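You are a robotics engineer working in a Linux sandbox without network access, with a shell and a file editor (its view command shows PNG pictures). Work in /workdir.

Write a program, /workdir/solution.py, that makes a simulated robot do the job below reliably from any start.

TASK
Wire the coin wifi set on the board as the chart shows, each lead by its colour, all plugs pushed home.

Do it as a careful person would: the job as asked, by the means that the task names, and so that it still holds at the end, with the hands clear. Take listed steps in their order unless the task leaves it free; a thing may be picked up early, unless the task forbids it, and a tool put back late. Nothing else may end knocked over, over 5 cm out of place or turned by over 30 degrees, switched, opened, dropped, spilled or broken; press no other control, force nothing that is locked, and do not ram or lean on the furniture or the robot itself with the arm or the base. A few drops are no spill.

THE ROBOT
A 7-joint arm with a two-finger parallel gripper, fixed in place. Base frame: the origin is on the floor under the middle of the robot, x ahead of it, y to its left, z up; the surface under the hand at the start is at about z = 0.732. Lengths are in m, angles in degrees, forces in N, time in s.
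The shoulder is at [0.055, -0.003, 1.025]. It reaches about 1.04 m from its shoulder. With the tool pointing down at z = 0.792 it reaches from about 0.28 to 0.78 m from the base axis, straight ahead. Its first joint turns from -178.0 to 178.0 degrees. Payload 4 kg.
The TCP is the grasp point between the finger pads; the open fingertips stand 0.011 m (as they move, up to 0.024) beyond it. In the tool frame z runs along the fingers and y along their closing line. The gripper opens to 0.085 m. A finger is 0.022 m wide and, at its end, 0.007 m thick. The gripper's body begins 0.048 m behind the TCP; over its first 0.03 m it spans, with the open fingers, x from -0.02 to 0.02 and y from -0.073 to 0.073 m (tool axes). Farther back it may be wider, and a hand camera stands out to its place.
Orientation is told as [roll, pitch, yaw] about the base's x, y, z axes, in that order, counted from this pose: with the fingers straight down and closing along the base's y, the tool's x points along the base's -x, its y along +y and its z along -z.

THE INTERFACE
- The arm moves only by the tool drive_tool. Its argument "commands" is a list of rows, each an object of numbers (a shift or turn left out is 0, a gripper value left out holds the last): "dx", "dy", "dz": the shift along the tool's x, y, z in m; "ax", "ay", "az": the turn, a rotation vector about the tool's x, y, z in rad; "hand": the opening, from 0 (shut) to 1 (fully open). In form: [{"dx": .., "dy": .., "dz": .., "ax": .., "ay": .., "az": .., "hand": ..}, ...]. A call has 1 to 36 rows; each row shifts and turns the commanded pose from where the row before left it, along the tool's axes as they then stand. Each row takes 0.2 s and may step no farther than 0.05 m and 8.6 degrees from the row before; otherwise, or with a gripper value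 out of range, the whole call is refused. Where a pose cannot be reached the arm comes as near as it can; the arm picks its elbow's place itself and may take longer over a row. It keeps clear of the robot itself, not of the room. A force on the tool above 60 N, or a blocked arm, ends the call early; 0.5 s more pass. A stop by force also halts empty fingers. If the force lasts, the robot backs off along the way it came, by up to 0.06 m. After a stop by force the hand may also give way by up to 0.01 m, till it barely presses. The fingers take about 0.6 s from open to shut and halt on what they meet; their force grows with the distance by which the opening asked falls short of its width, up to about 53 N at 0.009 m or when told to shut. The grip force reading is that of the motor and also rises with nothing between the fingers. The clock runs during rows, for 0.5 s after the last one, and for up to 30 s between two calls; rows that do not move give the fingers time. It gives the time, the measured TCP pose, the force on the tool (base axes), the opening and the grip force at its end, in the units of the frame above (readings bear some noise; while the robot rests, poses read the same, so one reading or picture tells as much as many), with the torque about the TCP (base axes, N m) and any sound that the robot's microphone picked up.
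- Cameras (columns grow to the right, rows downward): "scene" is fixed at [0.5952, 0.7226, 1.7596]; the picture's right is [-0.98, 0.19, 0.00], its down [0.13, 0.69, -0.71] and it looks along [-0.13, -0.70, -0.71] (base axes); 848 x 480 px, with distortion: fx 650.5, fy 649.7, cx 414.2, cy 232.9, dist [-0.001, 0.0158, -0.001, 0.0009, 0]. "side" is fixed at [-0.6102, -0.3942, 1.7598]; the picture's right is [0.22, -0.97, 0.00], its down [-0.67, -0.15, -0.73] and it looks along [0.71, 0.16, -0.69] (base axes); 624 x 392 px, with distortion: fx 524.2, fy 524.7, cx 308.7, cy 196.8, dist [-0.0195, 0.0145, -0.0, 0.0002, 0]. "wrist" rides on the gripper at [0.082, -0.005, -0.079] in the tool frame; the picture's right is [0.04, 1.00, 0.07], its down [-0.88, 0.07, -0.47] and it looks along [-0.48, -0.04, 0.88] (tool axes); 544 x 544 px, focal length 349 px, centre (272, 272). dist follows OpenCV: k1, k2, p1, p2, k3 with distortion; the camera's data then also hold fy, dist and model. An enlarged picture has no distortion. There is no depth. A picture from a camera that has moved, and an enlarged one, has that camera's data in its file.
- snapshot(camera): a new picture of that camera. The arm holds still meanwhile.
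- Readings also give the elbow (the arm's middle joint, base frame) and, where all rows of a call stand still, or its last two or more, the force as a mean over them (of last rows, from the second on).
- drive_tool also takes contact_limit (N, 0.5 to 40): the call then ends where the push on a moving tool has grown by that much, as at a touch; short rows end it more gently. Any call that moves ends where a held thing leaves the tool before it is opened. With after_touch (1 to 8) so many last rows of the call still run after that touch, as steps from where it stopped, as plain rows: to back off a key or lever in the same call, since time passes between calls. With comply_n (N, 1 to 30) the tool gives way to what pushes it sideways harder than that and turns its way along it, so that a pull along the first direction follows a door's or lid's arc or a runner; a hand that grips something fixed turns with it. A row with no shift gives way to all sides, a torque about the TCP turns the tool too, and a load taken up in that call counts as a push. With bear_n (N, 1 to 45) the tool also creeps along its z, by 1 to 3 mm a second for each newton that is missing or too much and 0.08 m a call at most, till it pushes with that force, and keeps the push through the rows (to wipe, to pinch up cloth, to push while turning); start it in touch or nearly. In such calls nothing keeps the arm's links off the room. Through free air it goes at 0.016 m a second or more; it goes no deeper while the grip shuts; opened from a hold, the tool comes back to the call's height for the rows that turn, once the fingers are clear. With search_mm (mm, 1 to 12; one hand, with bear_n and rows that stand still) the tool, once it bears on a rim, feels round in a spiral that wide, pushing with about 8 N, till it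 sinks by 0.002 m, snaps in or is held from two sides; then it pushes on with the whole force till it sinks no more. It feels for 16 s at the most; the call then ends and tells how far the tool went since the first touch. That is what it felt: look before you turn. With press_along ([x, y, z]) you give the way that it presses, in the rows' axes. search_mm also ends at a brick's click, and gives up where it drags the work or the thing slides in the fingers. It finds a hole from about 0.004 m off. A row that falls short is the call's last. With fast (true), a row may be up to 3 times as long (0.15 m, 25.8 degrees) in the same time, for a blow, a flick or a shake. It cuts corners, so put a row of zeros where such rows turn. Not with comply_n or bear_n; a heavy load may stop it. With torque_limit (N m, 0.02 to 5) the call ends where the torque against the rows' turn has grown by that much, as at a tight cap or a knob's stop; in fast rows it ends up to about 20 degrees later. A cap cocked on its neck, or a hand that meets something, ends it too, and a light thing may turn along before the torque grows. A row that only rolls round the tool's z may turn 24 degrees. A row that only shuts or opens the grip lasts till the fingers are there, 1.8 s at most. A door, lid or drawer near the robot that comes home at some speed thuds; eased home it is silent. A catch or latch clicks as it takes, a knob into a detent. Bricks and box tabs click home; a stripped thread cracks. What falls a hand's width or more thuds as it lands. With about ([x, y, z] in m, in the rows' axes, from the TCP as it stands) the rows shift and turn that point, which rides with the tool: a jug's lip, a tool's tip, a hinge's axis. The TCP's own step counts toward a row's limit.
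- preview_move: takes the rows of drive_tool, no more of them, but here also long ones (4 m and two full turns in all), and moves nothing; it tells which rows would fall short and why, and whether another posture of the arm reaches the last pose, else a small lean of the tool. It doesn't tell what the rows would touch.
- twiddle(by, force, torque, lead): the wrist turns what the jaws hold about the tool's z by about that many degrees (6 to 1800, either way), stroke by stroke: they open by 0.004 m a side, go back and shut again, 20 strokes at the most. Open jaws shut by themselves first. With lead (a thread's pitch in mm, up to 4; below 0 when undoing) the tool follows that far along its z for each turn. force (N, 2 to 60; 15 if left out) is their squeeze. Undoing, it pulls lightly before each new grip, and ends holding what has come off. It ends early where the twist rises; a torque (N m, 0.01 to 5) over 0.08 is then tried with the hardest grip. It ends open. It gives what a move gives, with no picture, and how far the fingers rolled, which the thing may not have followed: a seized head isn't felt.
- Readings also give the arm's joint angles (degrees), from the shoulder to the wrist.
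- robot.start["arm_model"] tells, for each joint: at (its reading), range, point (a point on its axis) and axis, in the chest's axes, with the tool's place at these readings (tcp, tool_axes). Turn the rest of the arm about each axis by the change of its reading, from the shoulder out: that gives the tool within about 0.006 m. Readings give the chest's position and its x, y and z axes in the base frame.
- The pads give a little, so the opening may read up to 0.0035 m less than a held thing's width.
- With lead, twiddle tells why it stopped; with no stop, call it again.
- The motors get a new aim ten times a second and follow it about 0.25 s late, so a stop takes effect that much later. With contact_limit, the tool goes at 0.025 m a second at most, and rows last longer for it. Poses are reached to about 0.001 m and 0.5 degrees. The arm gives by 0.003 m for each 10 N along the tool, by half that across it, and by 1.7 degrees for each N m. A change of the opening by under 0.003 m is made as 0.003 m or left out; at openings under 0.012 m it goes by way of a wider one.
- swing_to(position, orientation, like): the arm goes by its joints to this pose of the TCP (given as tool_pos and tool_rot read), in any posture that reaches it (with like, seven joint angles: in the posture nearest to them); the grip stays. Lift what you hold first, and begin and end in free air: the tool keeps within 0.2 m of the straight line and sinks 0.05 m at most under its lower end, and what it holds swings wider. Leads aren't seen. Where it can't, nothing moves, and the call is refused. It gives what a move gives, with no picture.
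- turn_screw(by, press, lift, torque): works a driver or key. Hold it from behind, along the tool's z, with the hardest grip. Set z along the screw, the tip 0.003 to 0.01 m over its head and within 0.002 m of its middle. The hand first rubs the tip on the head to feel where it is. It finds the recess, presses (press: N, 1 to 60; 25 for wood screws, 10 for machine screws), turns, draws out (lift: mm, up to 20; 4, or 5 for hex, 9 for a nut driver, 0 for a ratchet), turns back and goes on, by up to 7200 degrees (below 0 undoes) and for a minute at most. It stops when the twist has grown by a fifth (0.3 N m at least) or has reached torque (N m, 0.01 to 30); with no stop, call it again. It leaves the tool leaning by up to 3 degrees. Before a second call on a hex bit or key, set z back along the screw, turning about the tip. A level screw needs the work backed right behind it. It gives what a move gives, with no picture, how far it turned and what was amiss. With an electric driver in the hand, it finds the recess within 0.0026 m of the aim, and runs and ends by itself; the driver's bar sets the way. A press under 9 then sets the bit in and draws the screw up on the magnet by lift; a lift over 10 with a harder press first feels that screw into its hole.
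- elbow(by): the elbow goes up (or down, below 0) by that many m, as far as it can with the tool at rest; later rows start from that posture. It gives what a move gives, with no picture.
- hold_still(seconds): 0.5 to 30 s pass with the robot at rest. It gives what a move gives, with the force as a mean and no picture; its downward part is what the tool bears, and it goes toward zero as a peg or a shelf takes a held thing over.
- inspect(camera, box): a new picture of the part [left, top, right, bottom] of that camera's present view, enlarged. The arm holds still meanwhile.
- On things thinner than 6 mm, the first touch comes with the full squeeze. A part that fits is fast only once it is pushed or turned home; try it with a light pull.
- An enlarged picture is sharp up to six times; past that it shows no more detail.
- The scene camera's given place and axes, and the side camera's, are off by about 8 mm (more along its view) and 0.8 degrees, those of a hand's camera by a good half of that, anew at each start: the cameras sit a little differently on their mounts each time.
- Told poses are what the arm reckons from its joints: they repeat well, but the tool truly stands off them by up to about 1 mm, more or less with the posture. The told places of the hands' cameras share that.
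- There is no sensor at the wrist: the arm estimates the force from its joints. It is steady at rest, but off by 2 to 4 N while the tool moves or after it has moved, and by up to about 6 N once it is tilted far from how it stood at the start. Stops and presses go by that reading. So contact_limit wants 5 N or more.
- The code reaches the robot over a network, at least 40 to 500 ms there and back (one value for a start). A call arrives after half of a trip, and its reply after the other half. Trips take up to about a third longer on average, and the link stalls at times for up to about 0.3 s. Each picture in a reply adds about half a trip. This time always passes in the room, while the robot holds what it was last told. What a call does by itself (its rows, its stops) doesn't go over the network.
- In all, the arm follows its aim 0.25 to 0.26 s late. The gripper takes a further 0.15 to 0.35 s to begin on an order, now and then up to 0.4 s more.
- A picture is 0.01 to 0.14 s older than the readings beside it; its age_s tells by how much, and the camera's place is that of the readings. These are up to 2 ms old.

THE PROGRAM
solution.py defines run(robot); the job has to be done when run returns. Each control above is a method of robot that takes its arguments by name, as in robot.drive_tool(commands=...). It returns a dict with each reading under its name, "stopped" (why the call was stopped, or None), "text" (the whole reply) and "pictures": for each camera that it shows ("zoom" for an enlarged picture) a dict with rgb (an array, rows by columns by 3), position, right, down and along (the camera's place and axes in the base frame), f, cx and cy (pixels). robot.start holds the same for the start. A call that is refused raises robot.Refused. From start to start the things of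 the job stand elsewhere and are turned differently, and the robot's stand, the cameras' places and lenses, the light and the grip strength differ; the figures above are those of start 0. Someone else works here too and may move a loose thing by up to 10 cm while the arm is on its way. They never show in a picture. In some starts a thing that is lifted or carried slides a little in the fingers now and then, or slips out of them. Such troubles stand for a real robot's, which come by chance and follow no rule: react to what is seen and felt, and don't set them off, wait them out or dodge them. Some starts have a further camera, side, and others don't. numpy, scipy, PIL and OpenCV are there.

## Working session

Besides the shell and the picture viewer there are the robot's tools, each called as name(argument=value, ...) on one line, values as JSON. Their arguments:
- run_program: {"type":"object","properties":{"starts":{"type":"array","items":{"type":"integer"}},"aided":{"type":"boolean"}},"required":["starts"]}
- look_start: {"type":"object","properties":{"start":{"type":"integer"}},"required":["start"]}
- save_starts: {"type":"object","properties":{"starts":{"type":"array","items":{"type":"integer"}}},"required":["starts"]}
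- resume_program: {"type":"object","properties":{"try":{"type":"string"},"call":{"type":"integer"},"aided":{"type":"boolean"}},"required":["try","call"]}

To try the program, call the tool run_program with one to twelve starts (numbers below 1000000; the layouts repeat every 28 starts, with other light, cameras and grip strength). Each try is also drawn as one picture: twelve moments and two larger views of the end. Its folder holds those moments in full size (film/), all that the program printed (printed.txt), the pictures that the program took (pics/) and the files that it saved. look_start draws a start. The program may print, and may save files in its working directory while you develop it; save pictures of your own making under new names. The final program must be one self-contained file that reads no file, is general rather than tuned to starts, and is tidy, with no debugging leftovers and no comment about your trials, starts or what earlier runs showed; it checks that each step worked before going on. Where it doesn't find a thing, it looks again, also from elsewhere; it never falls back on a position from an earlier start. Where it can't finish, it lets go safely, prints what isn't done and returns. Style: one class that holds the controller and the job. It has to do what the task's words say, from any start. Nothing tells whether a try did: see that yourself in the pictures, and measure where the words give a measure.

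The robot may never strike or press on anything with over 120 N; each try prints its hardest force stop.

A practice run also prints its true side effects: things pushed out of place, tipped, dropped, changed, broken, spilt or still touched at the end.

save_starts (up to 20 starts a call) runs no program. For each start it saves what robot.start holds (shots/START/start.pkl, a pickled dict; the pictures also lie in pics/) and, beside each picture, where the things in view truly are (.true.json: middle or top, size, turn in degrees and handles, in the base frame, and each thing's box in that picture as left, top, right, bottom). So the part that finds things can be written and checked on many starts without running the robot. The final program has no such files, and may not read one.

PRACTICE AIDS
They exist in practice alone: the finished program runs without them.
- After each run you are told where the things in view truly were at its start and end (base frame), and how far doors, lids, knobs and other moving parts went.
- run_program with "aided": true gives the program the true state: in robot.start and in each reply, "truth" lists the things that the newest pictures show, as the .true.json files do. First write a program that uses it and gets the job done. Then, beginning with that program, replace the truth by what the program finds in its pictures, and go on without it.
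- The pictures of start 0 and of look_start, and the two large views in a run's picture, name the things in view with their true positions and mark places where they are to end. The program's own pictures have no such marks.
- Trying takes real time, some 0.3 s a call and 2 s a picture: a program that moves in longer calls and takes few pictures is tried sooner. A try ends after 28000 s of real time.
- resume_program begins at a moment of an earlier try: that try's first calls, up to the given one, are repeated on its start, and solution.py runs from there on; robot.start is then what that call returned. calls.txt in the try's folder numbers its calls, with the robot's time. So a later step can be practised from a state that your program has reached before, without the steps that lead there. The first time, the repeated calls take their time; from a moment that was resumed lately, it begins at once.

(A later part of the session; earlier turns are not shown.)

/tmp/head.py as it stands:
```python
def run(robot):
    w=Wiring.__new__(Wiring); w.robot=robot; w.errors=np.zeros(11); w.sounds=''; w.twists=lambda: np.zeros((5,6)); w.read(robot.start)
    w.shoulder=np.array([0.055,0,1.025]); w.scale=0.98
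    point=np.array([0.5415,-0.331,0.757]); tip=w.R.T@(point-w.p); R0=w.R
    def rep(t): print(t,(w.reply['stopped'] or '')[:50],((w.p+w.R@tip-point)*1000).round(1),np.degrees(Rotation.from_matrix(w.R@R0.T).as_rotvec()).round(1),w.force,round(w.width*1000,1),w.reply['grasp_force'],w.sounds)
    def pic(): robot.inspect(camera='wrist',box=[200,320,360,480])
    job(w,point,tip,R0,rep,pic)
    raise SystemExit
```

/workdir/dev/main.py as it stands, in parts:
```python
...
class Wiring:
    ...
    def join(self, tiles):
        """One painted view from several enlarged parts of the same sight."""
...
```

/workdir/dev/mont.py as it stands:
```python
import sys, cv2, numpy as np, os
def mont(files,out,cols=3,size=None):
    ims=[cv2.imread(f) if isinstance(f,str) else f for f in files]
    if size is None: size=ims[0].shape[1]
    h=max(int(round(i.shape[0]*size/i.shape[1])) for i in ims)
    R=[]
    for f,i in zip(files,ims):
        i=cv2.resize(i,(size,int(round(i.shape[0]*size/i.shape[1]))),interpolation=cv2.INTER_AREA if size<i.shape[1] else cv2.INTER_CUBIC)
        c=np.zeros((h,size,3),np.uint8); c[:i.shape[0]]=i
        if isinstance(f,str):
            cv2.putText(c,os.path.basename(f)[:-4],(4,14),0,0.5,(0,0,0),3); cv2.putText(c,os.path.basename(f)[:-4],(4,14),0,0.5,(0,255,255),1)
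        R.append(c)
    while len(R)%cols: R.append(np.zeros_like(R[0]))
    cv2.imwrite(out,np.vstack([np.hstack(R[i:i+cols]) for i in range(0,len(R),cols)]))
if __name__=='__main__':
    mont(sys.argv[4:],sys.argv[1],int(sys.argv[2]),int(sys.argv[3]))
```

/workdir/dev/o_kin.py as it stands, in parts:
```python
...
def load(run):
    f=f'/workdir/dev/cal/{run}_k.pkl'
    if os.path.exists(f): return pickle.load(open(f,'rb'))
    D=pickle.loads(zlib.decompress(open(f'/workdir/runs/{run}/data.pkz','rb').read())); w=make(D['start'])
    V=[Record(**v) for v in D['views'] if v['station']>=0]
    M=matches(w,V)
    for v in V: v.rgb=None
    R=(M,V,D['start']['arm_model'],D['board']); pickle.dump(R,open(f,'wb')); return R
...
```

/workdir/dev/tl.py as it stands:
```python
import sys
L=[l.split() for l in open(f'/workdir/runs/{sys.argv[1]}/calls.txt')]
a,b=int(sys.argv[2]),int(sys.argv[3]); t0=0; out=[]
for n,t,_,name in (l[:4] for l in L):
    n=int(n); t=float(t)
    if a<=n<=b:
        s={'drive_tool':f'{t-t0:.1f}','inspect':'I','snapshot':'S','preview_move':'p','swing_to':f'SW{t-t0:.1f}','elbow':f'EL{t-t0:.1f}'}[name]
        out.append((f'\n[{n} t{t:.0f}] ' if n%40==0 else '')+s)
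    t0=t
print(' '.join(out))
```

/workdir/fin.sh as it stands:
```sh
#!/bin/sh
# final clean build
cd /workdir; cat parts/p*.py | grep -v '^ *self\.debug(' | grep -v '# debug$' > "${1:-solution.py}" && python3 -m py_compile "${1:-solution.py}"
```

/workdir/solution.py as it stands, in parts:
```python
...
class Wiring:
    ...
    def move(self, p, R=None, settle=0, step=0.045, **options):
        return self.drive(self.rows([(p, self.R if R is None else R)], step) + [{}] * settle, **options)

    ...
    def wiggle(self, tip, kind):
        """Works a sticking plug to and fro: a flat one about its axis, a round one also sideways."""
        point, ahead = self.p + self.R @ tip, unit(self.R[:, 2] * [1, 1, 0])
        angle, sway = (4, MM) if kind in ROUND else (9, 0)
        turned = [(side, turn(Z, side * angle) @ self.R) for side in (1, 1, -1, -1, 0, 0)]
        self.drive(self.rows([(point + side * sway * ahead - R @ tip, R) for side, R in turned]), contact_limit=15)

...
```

View /tmp/a.png

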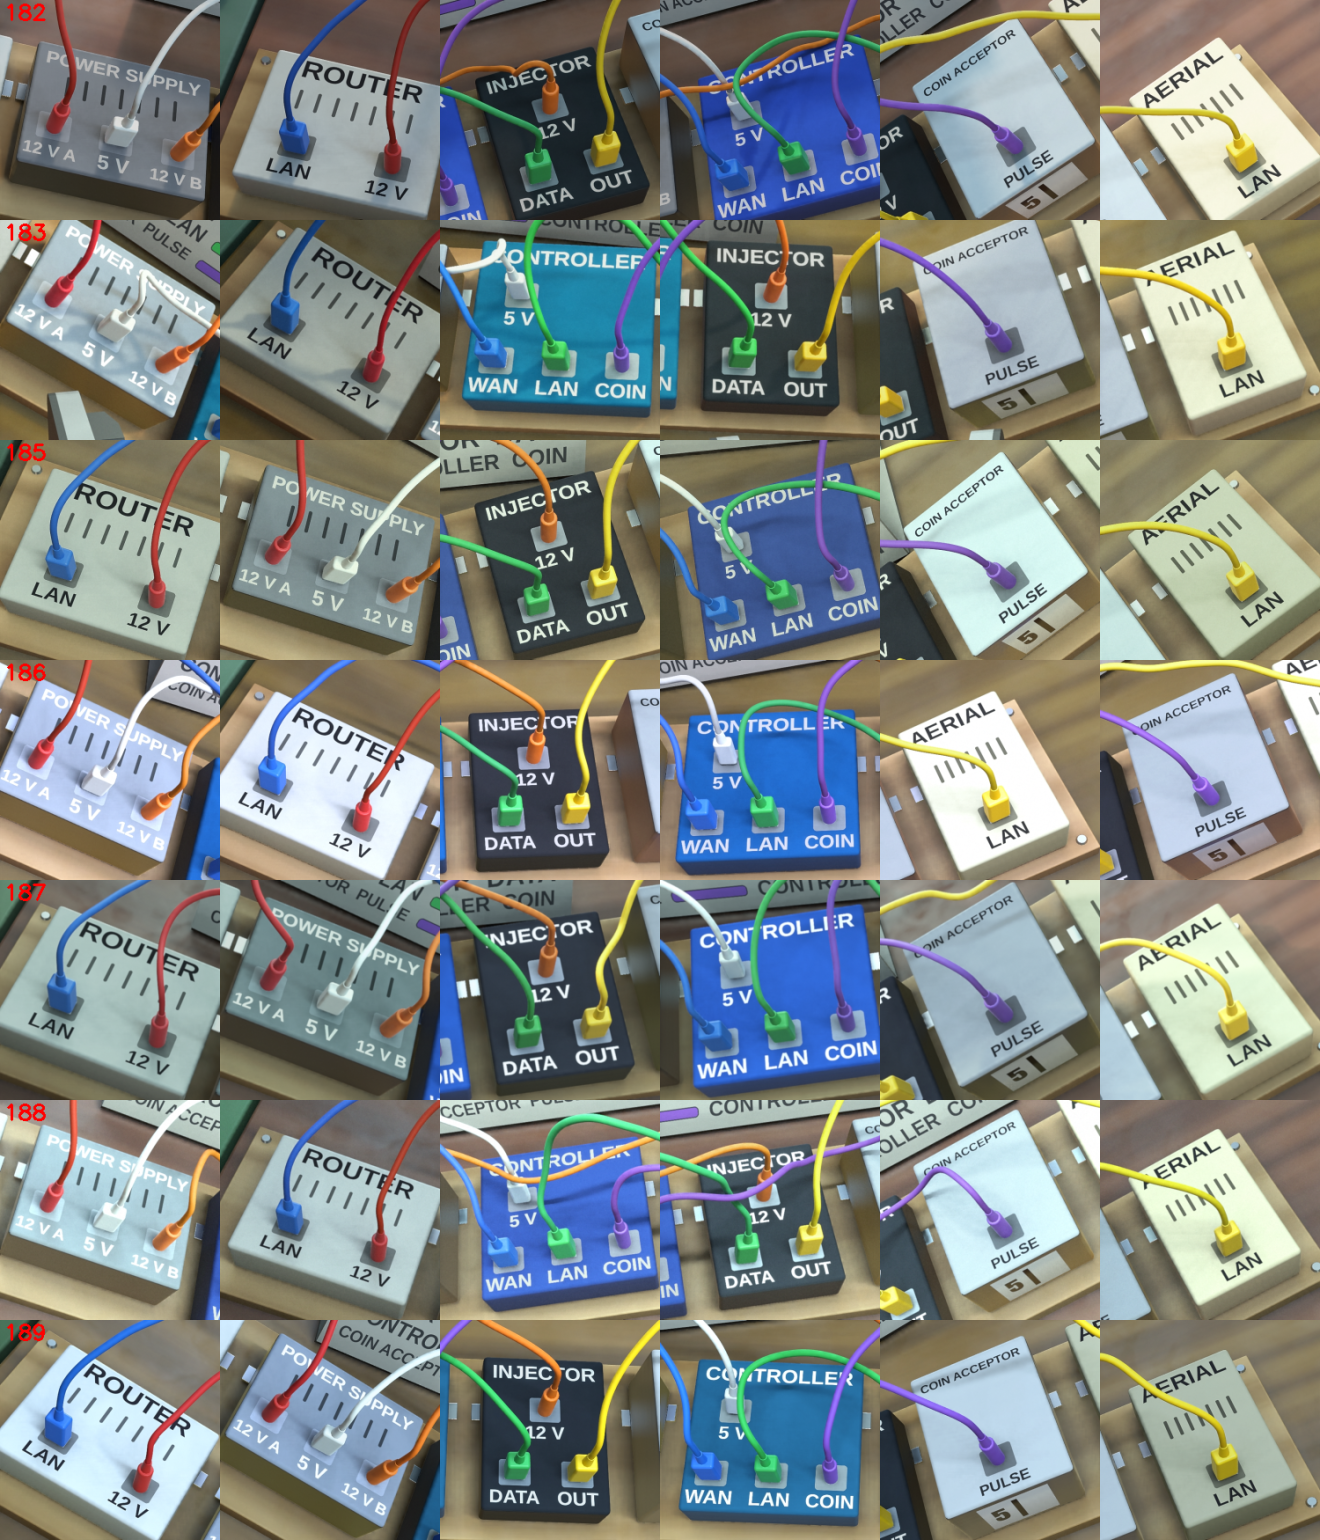

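```bash
cd /workdir && python3 - <<'EOF'
import glob,os,cv2,json,numpy as np
rows=[]
for r,P in (('runs/049_start187',[0.507,-0.453,0.775]),('runs/049_start189',[0.603,-0.325,0.773]),('runs/049_start186',[0.553,-0.484,0.781])):
    F=sorted(glob.glob(r+'/pics/*_zoom.png'),key=lambda f:int(os.path.basename(f).split('_')[0]))[-12:-6]
    row=[]
    for f in F:
        j=json.load(open(f[:-3]+'json')); d=(np.array(P)-j['position'])@np.stack([j['right'],j['down'],j['along']],1)
        u,v=j['cx']+j['f']*d[0]/d[2],j['cy']+j['f']*d[1]/d[2]
        if 70<u<470 and 70<v<470: row.append(cv2.resize(cv2.getRectSubPix(cv2.imread(f),(130,130),(u,v)),(390,390),interpolation=cv2.INTER_CUBIC))
    row=np.hstack((row+[row[-1]*0]*3)[:3]); cv2.putText(row,r[-3:],(4,22),0,0.8,(0,0,255),2); rows.append(row)
cv2.imwrite('/tmp/a.png',np.vstack(rows))
EOF
python3 dev/mont.py /tmp/b.png 3 480 $(for s in 182 185 187; do ls runs/049_start$s/pics/0*_wrist.png | sed -n 2p; done)
```

```text
(no output)
```

View /tmp/a.png

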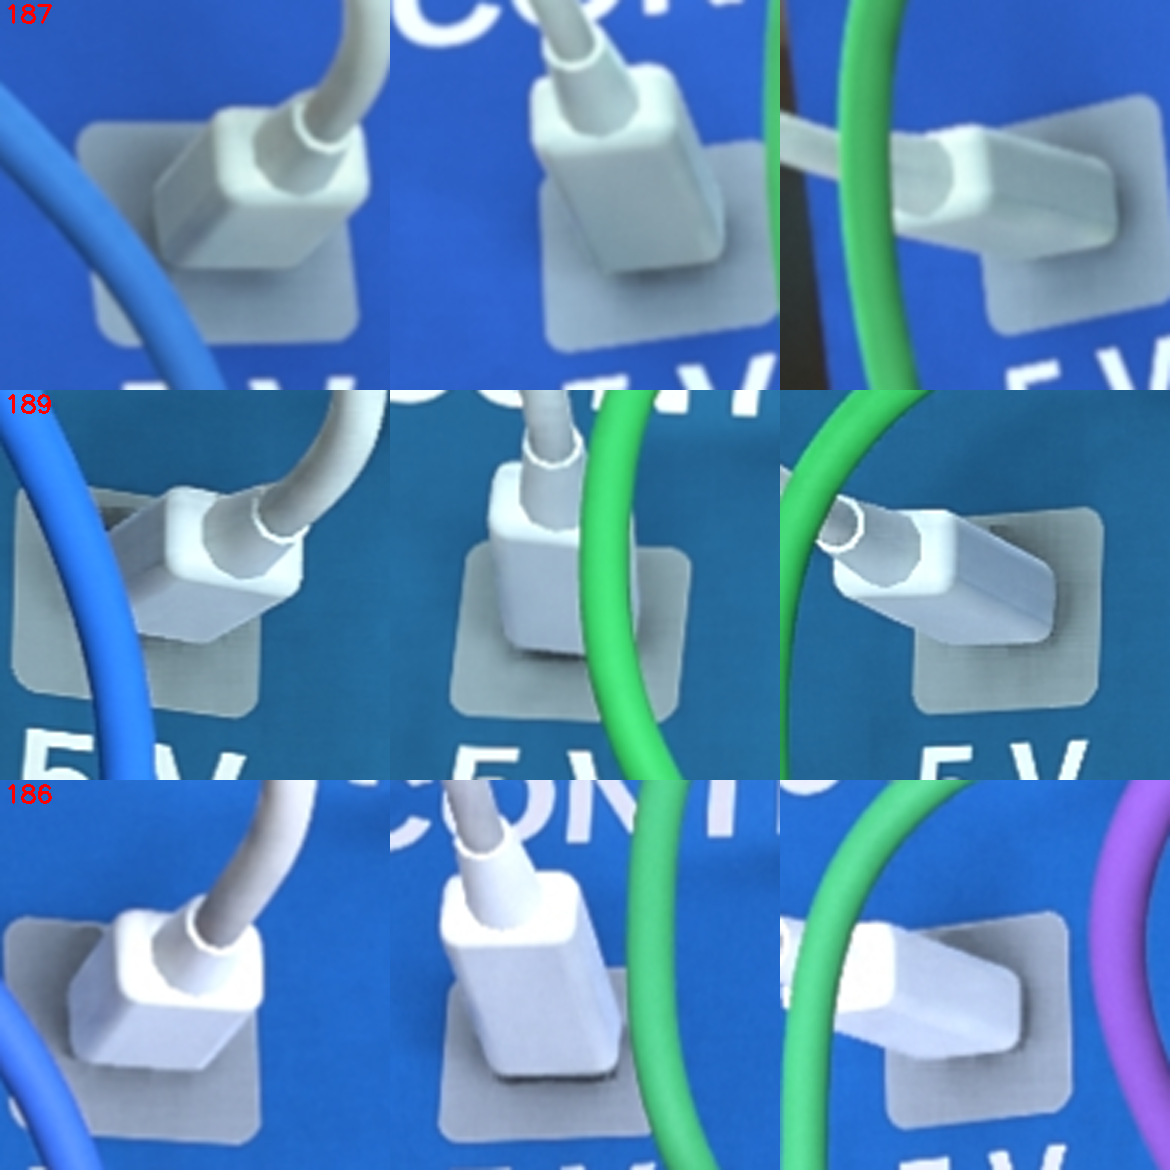

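View /tmp/b.png

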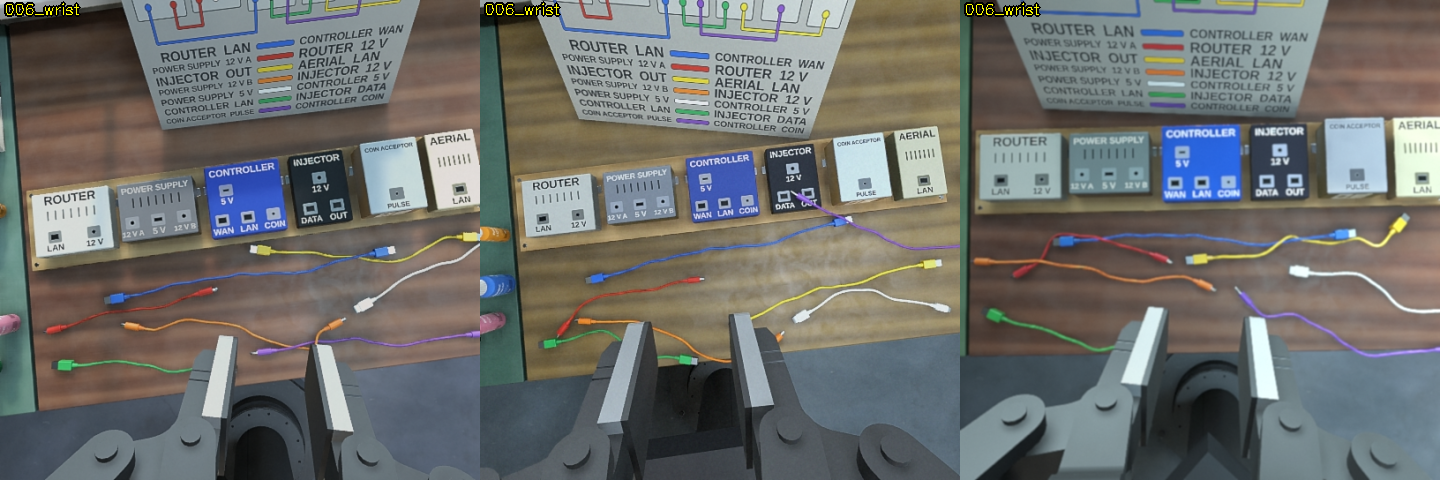

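```bash
cd /workdir; python3 - <<'EOF'
import glob
for r in sorted(sum([glob.glob(f'/workdir/runs/{x}_*/log.txt') for x in ('026','028','036')],[])):
    kind=None
    for l in open(r):
        w=l.split()
        if len(w)<4: continue
        if w[2]=='measure': kind=w[4]
        if w[2]=='hand': wd=float(w[5]); n=0; sn=False
        if w[2]=='wiggle': n+=1
        if w[2]=='heard' and 'snap' in l: sn=w[0]
        if w[2]=='press':
            if kind=='usb-c' and sn: print(r[14:26],sn,wd,n,' '.join(w[3:w.index('top')]))
            n=0; sn=False
EOF
```

```text
026_start137 197 7.6 0 -0.1:2 0.8:5 1.5:8 5.4:8 5.7:9
026_start142 228 13.1 0 0.6:1 1.0:5 1.2:8 1.5:12 5.2:9 7.0:11 6.9:13
026_start144 186 11.5 0 0.0:2 0.7:5 2.0:7 3.3:8 5.2:10 5.2:12
026_start145 219 11.9 0 -0.1:4 -0.0:6 0.8:8 0.9:11 2.1:12 4.7:11 5.9:13
026_start146 206 12.4 1 -0.1:3 1.0:6 1.0:7 2.1:9 2.5:15 2.4:18 3.8:19 3.8:24 5.6:25 7.2:28 7.2:29
026_start147 203 11.6 1 -0.5:3 0.3:4 0.8:8 0.8:12 2.4:14 2.4:17 2.4:22 5.7:21 6.0:23 6.4:17
026_start148 192 12.3 0 -0.5:2 0.4:6 1.1:8 2.4:10 2.9:13 6.4:12 6.3:15
026_start149 193 11.6 0 -0.3:2 0.5:6 0.9:8 1.6:12 3.1:13 5.5:16 5.5:17
026_start150 207 13.7 1 -0.8:2 0.3:5 0.6:9 0.8:12 2.3:14 2.4:19 5.2:16 5.2:20 6.6:23 7.8:25 7.8:28
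028_start151 193 12.4 0 -0.4:2 0.5:4 0.8:6 2.6:9 2.7:12 5.8:11 5.7:13
028_start155 539 7.9 0 -0.6:4 0.4:6 1.0:10 1.0:14 2.6:15 5.6:16 5.9:19
028_start159 202 12.4 2 -0.6:2 0.1:7 0.0:9 1.5:11 1.9:16 1.9:19 2.7:22 2.8:24 2.9:29 6.2:26 6.3:28
028_start160 145 11.5 1 -1.0:4 -0.2:6 0.2:9 0.3:11 1.6:13 1.8:16 1.8:19 4.1:19 4.1:23 7.1:20 7.1:22
028_start161 284 11.6 2 -0.5:3 0.1:6 0.0:10 1.5:12 1.7:16 1.8:18 2.5:21 2.5:26 5.1:26 6.5:27 6.9:30
028_start162 184 12.0 0 0.8:2 2.8:4 5.7:5 6.4:6
028_start163 219 12.0 0 -0.4:3 0.3:6 0.3:10 2.1:12 4.2:12 5.6:16 5.7:18
028_start164 197 12.0 2 -0.7:3 0.4:5 0.6:8 0.9:12 1.2:16 2.6:16 2.8:20 4.8:22 4.9:26 7.5:25 7.5:28
028_start165 196 7.7 0 -0.6:2 0.4:5 0.8:8 0.9:12 2.6:13 5.1:13 5.6:15
036_start146 199 12.4 2 -0.4:4 0.8:7 0.9:11 2.2:13 2.6:18 3.3:18 3.4:23 3.4:26 6.5:26 7.8:29 8.9:30
036_start151 195 12.4 0 -0.5:3 -0.5:4 0.2:8 1.3:11 3.4:11 5.1:13 5.2:15
036_start166 190 12.0 0 0.4:2 1.5:5 2.2:6 2.9:8 5.7:10 6.8:11
036_start167 195 11.7 0 -0.3:3 0.5:6 1.6:9 2.0:12 4.8:12 5.4:14
036_start168 136 12.5 0 -0.8:4 -0.1:7 0.8:10 1.7:12 4.3:12 5.2:14
036_start169 233 12.0 0 0.2:3 1.1:7 1.0:10 2.4:12 5.6:12 6.1:14
036_start170 292 13.6 0 0.6:1 1.0:6 3.3:7 6.3:8 6.3:11
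036_start171 192 12.3 0 -0.2:3 1.0:6 1.3:9 1.6:12 2.5:14 3.6:16 7.0:16 6.9:19
036_start172 245 12.2 0 0.4:1 1.1:4 2.1:6 2.8:8 4.7:9 6.1:11 6.1:14
```

```bash
cd /workdir && cp solution.py old/v13/solution_clean.py; python3 dev/tl.py 049_start187 100 400
```

```text
p 2.5 I p 2.0 I p 1.3 p 3.5 1.4 1.9 1.1 1.1 1.1 I 1.9 1.1 1.1 1.1 
[120 t143] 2.4 0.9 1.8 1.5 9.6 9.8 8.7 8.0 I 1.4 1.1 1.1 1.2 0.9 0.9 0.9 1.0 0.9 1.6 1.1 1.2 1.4 1.2 1.1 1.1 1.1 7.5 9.4 9.7 8.6 1.9 1.8 10.2 p 3.1 1.8 I I p 2.5 
[160 t260] I I p 2.1 I I p 2.5 I SW5.7 1.3 I p 2.1 I p 1.4 p 2.9 1.4 1.9 1.1 1.1 1.2 I 1.8 1.1 1.1 1.2 1.5 1.0 1.8 1.5 9.9 9.8 8.2 7.0 I 1.3 1.3 
[200 t341] 1.1 1.1 0.9 0.9 0.9 0.9 1.0 0.9 0.9 0.9 0.9 1.0 0.9 0.9 1.7 3.2 6.5 p 2.4 I I p 2.3 I I p 2.4 I I p 3.1 I p 3.0 I p 2.2 I p 1.4 
[240 t389] p 2.9 1.3 1.9 1.2 1.2 1.1 I 1.9 1.1 1.3 0.9 1.8 1.5 5.5 9.5 1.9 I 1.4 0.9 0.9 0.9 1.0 0.9 1.0 0.9 2.7 0.9 0.9 0.9 0.9 0.9 1.0 0.9 0.9 1.7 3.2 7.6 p 2.9 
[280 t458] I I p 2.7 I I p 2.2 I I p 2.4 I p 2.9 I p 2.1 I p 1.3 p 3.3 1.3 1.9 1.2 1.1 1.1 I 1.8 1.9 0.9 1.7 1.6 9.6 4.2 3.2 7.4 4.3 I 
[320 t527] 1.3 1.1 1.2 1.1 1.0 0.9 1.0 0.9 0.9 1.0 0.9 0.9 1.0 0.9 0.9 0.9 1.1 2.3 3.2 7.2 p 2.6 I I p 2.2 I I p 2.4 I I p 2.3 I p 2.5 I p 2.2 
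[360 t575] I p 1.3 p 2.4 1.3 1.9 1.2 1.1 1.1 I 1.8 1.1 1.1 1.2 2.0 0.9 1.8 1.5 8.8 9.8 EL2.4 1.3 I 1.2 1.1 1.2 1.1 1.0 1.0 0.8 0.9 1.0 0.9 0.9 1.0 0.9 0.9 0.9 0.9 
[400 t638] 1.0
```

```bash
cd /workdir && ./fin.sh; sed 's/point=np.array(\[0.5415,-0.331,0.757\])/point=np.array([0.507,-0.453,0.765])/' /tmp/head.py >> solution.py; cat >> solution.py <<'EOF'
def job(w,point,tip,R0,rep,pic):
    rep('s')
EOF
```

```text
(no output)
```

resume_program(try="049_start187", call=271)

```text
start 187: the program ran to its end; ended at 439 s after 0 calls; force stops 0; side effects: wifi white lead b is still touched; picture: runs/050_start187/film.png
truly, at the start (base frame, m): blue lead middle [0.393, -0.375, 0.729]; blue plug middle [0.558, -0.22, 0.732], turned -45.0 degrees; blue plug middle [0.229, -0.532, 0.732], turned 138.0 degrees; red lead middle [0.53, -0.237, 0.731]; red plug middle [0.58, -0.133, 0.731], turned -21.0 degrees; red plug middle [0.424, -0.304, 0.732], turned 111.0 degrees; yellow lead middle [0.264, -0.475, 0.731]; yellow plug middle [0.376, -0.344, 0.732], turned -42.0 degrees; yellow plug middle [0.172, -0.605, 0.733], turned 178.0 degrees; orange lead middle [0.491, -0.215, 0.731]; orange plug middle [0.639, -0.102, 0.732], turned -50.0 degrees; orange plug middle [0.34, -0.32, 0.731], turned 108.0 degrees; white lead middle [0.126, -0.501, 0.729]; white plug middle [0.239, -0.442, 0.73], turned -57.0 degrees; white plug middle [0.015, -0.558, 0.73], turned 131.0 degrees; green lead middle [0.444, -0.11, 0.729]
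truly, at the end (base frame, m): blue lead middle [0.394, -0.376, 0.729]; blue plug middle [0.558, -0.22, 0.732], turned -45.0 degrees; blue plug middle [0.229, -0.532, 0.732], turned 138.0 degrees; red lead middle [0.53, -0.237, 0.731]; red plug middle [0.58, -0.133, 0.731], turned -21.0 degrees; red plug middle [0.424, -0.304, 0.732], turned 111.0 degrees; yellow lead middle [0.27, -0.478, 0.732]; yellow plug middle [0.399, -0.363, 0.732], turned -52.0 degrees; yellow plug middle [0.172, -0.605, 0.733], turned 178.0 degrees; orange lead middle [0.491, -0.215, 0.731]; orange plug middle [0.639, -0.102, 0.732], turned -50.0 degrees; orange plug middle [0.34, -0.32, 0.731], turned 108.0 degrees; white lead middle [0.554, -0.411, 0.843]; white plug middle [0.566, -0.35, 0.789], turned 43.0 degrees; white plug middle [0.507, -0.452, 0.78], turned 46.0 degrees; green lead middle [0.444, -0.11, 0.729]
s  [0. 0. 0.] [0. 0. 0.] [ 2.5  2.  20.9] 12.4 20.4
```

```bash
cd /workdir && cat >> solution.py <<'EOF'
    for k in range(5):
        if w.force[2]<42: w.move(w.p-0.002*Z); rep('s')
EOF
```

```text
(no output)
```

resume_program(try="049_start187", call=271)

```text
start 187: the program ran to its end; ended at 444 s after 5 calls; force stops 0; side effects: wifi white lead b is still touched; picture: runs/051_start187/film.png
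truly, at the start (base frame, m): blue lead middle [0.393, -0.375, 0.729]; blue plug middle [0.558, -0.22, 0.732], turned -45.0 degrees; blue plug middle [0.229, -0.532, 0.732], turned 138.0 degrees; red lead middle [0.53, -0.237, 0.731]; red plug middle [0.58, -0.133, 0.731], turned -21.0 degrees; red plug middle [0.424, -0.304, 0.732], turned 111.0 degrees; yellow lead middle [0.264, -0.475, 0.731]; yellow plug middle [0.376, -0.344, 0.732], turned -42.0 degrees; yellow plug middle [0.172, -0.605, 0.733], turned 178.0 degrees; orange lead middle [0.491, -0.215, 0.731]; orange plug middle [0.639, -0.102, 0.732], turned -50.0 degrees; orange plug middle [0.34, -0.32, 0.731], turned 108.0 degrees; white lead middle [0.126, -0.501, 0.729]; white plug middle [0.239, -0.442, 0.73], turned -57.0 degrees; white plug middle [0.015, -0.558, 0.73], turned 131.0 degrees; green lead middle [0.444, -0.11, 0.729]
truly, at the end (base frame, m): blue lead middle [0.394, -0.376, 0.729]; blue plug middle [0.558, -0.22, 0.732], turned -45.0 degrees; blue plug middle [0.229, -0.532, 0.732], turned 138.0 degrees; red lead middle [0.53, -0.237, 0.731]; red plug middle [0.58, -0.133, 0.731], turned -21.0 degrees; red plug middle [0.424, -0.304, 0.732], turned 111.0 degrees; yellow lead middle [0.27, -0.478, 0.732]; yellow plug middle [0.399, -0.363, 0.732], turned -52.0 degrees; yellow plug middle [0.172, -0.605, 0.733], turned 178.0 degrees; orange lead middle [0.491, -0.215, 0.731]; orange plug middle [0.639, -0.102, 0.732], turned -50.0 degrees; orange plug middle [0.34, -0.32, 0.731], turned 108.0 degrees; white lead middle [0.554, -0.411, 0.843]; white plug middle [0.566, -0.35, 0.789], turned 43.0 degrees; white plug middle [0.507, -0.452, 0.78], turned 46.0 degrees; green lead middle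 [0.444, -0.11, 0.729]
s  [0. 0. 0.] [0. 0. 0.] [ 2.5  2.  20.9] 12.4 20.4 
s  [-0.  -0.1  0. ] [-0.1 -0.  -0.1] [ 1.4  3.2 23.5] 12.4 20.5 
s  [ 0.  -0.1 -0. ] [-0.2 -0.1 -0.1] [ 0.5  4.2 26.4] 12.4 20.9 
s  [ 0.  -0.  -0.1] [-0.3 -0.1 -0.1] [-0.5  5.3 29.6] 12.4 21.1 
s  [-0.  -0.1 -0. ] [-0.4 -0.2 -0.1] [-1.5  6.3 32.4] 12.4 20.6 
s  [-0.  -0.1  0. ] [-0.4 -0.3 -0.1] [-2.4  7.2 35.5] 12.4 20.9
```

```bash
cd /workdir && ./fin.sh
```

```text
(no output)
```

```bash
cd /workdir && ./fin.sh; sed 's/point=np.array(\[0.5415,-0.331,0.757\])/point=np.array([0.507,-0.4525,0.765])/' /tmp/head.py >> solution.py; cat >> solution.py <<'EOF'
def job(w,point,tip,R0,rep,pic):
    rep('s')
    for k in range(2):
        w.wiggle(tip,'usb-c'); rep('w')
        w.move(w.p-0.002*Z); rep('s')
EOF
```

```text
(no output)
```

resume_program(try="049_start187", call=271)

```text
start 187: the program ran to its end; ended at 447 s after 4 calls; force stops 0; side effects: wifi white lead b is still touched; picture: runs/052_start187/film.png
truly, at the start (base frame, m): blue lead middle [0.393, -0.375, 0.729]; blue plug middle [0.558, -0.22, 0.732], turned -45.0 degrees; blue plug middle [0.229, -0.532, 0.732], turned 138.0 degrees; red lead middle [0.53, -0.237, 0.731]; red plug middle [0.58, -0.133, 0.731], turned -21.0 degrees; red plug middle [0.424, -0.304, 0.732], turned 111.0 degrees; yellow lead middle [0.264, -0.475, 0.731]; yellow plug middle [0.376, -0.344, 0.732], turned -42.0 degrees; yellow plug middle [0.172, -0.605, 0.733], turned 178.0 degrees; orange lead middle [0.491, -0.215, 0.731]; orange plug middle [0.639, -0.102, 0.732], turned -50.0 degrees; orange plug middle [0.34, -0.32, 0.731], turned 108.0 degrees; white lead middle [0.126, -0.501, 0.729]; white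 plug middle [0.239, -0.442, 0.73], turned -57.0 degrees; white plug middle [0.015, -0.558, 0.73], turned 131.0 degrees; green lead middle [0.444, -0.11, 0.729]
truly, at the end (base frame, m): blue lead middle [0.394, -0.376, 0.729]; blue plug middle [0.558, -0.22, 0.732], turned -45.0 degrees; blue plug middle [0.229, -0.532, 0.732], turned 138.0 degrees; red lead middle [0.53, -0.237, 0.731]; red plug middle [0.58, -0.133, 0.731], turned -21.0 degrees; red plug middle [0.424, -0.304, 0.732], turned 111.0 degrees; yellow lead middle [0.27, -0.478, 0.732]; yellow plug middle [0.399, -0.363, 0.732], turned -52.0 degrees; yellow plug middle [0.172, -0.605, 0.733], turned 178.0 degrees; orange lead middle [0.491, -0.215, 0.731]; orange plug middle [0.639, -0.102, 0.732], turned -50.0 degrees; orange plug middle [0.34, -0.32, 0.731], turned 108.0 degrees; white lead middle [0.555, -0.412, 0.842]; white plug middle [0.566, -0.35, 0.789], turned 43.0 degrees; white plug middle [0.508, -0.452, 0.779], turned 46.0 degrees; green lead middle [0.444, -0.11, 0.729]
s  [0. 0. 0.] [0. 0. 0.] [ 2.5  2.  20.9] 12.4 20.4 
w  [-1.   0.8 -0.1] [0.3 0.4 0. ] [-1.6  2.1 19.2] 12.4 21.1 
s  [-0.9  0.9 -0.1] [0.2 0.4 0. ] [-3.1  3.3 22.6] 12.4 21.0 
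w  [-1.4  1.3  0.1] [-0.2  0.1 -0.2] [-2.7  5.  23.5] 12.4 20.5 
s  [-1.3  1.2  0.2] [-0.3 -0.  -0.2] [-4.   5.5 26.6] 12.4 21.4
```

```bash
cd /workdir && ./fin.sh
```

```text
(no output)
```

```bash
cd /workdir && cmp solution.py runs/049_start189/solution.py && cmp solution.py runs/048_start173/solution.py && echo identical && grep -c "^class \|^def run" solution.py && tail -4 solution.py
```

```text
identical
2


def run(robot):
    Wiring(robot).work()
```

```bash
cd /workdir && ls -l solution.py && python -m py_compile solution.py && grep -c '^class ' solution.py && grep -n '^def ' solution.py; grep -nE 'open\(|imread|np\.load|pickle|truth' solution.py
```

```text
-rw-r--r-- 1 agent agent 94501 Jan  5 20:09 solution.py
1
88:def unit(v):
93:def spin(vector):
97:def turn(axis, degrees):
101:def heading(v):
1569:def run(robot):
```

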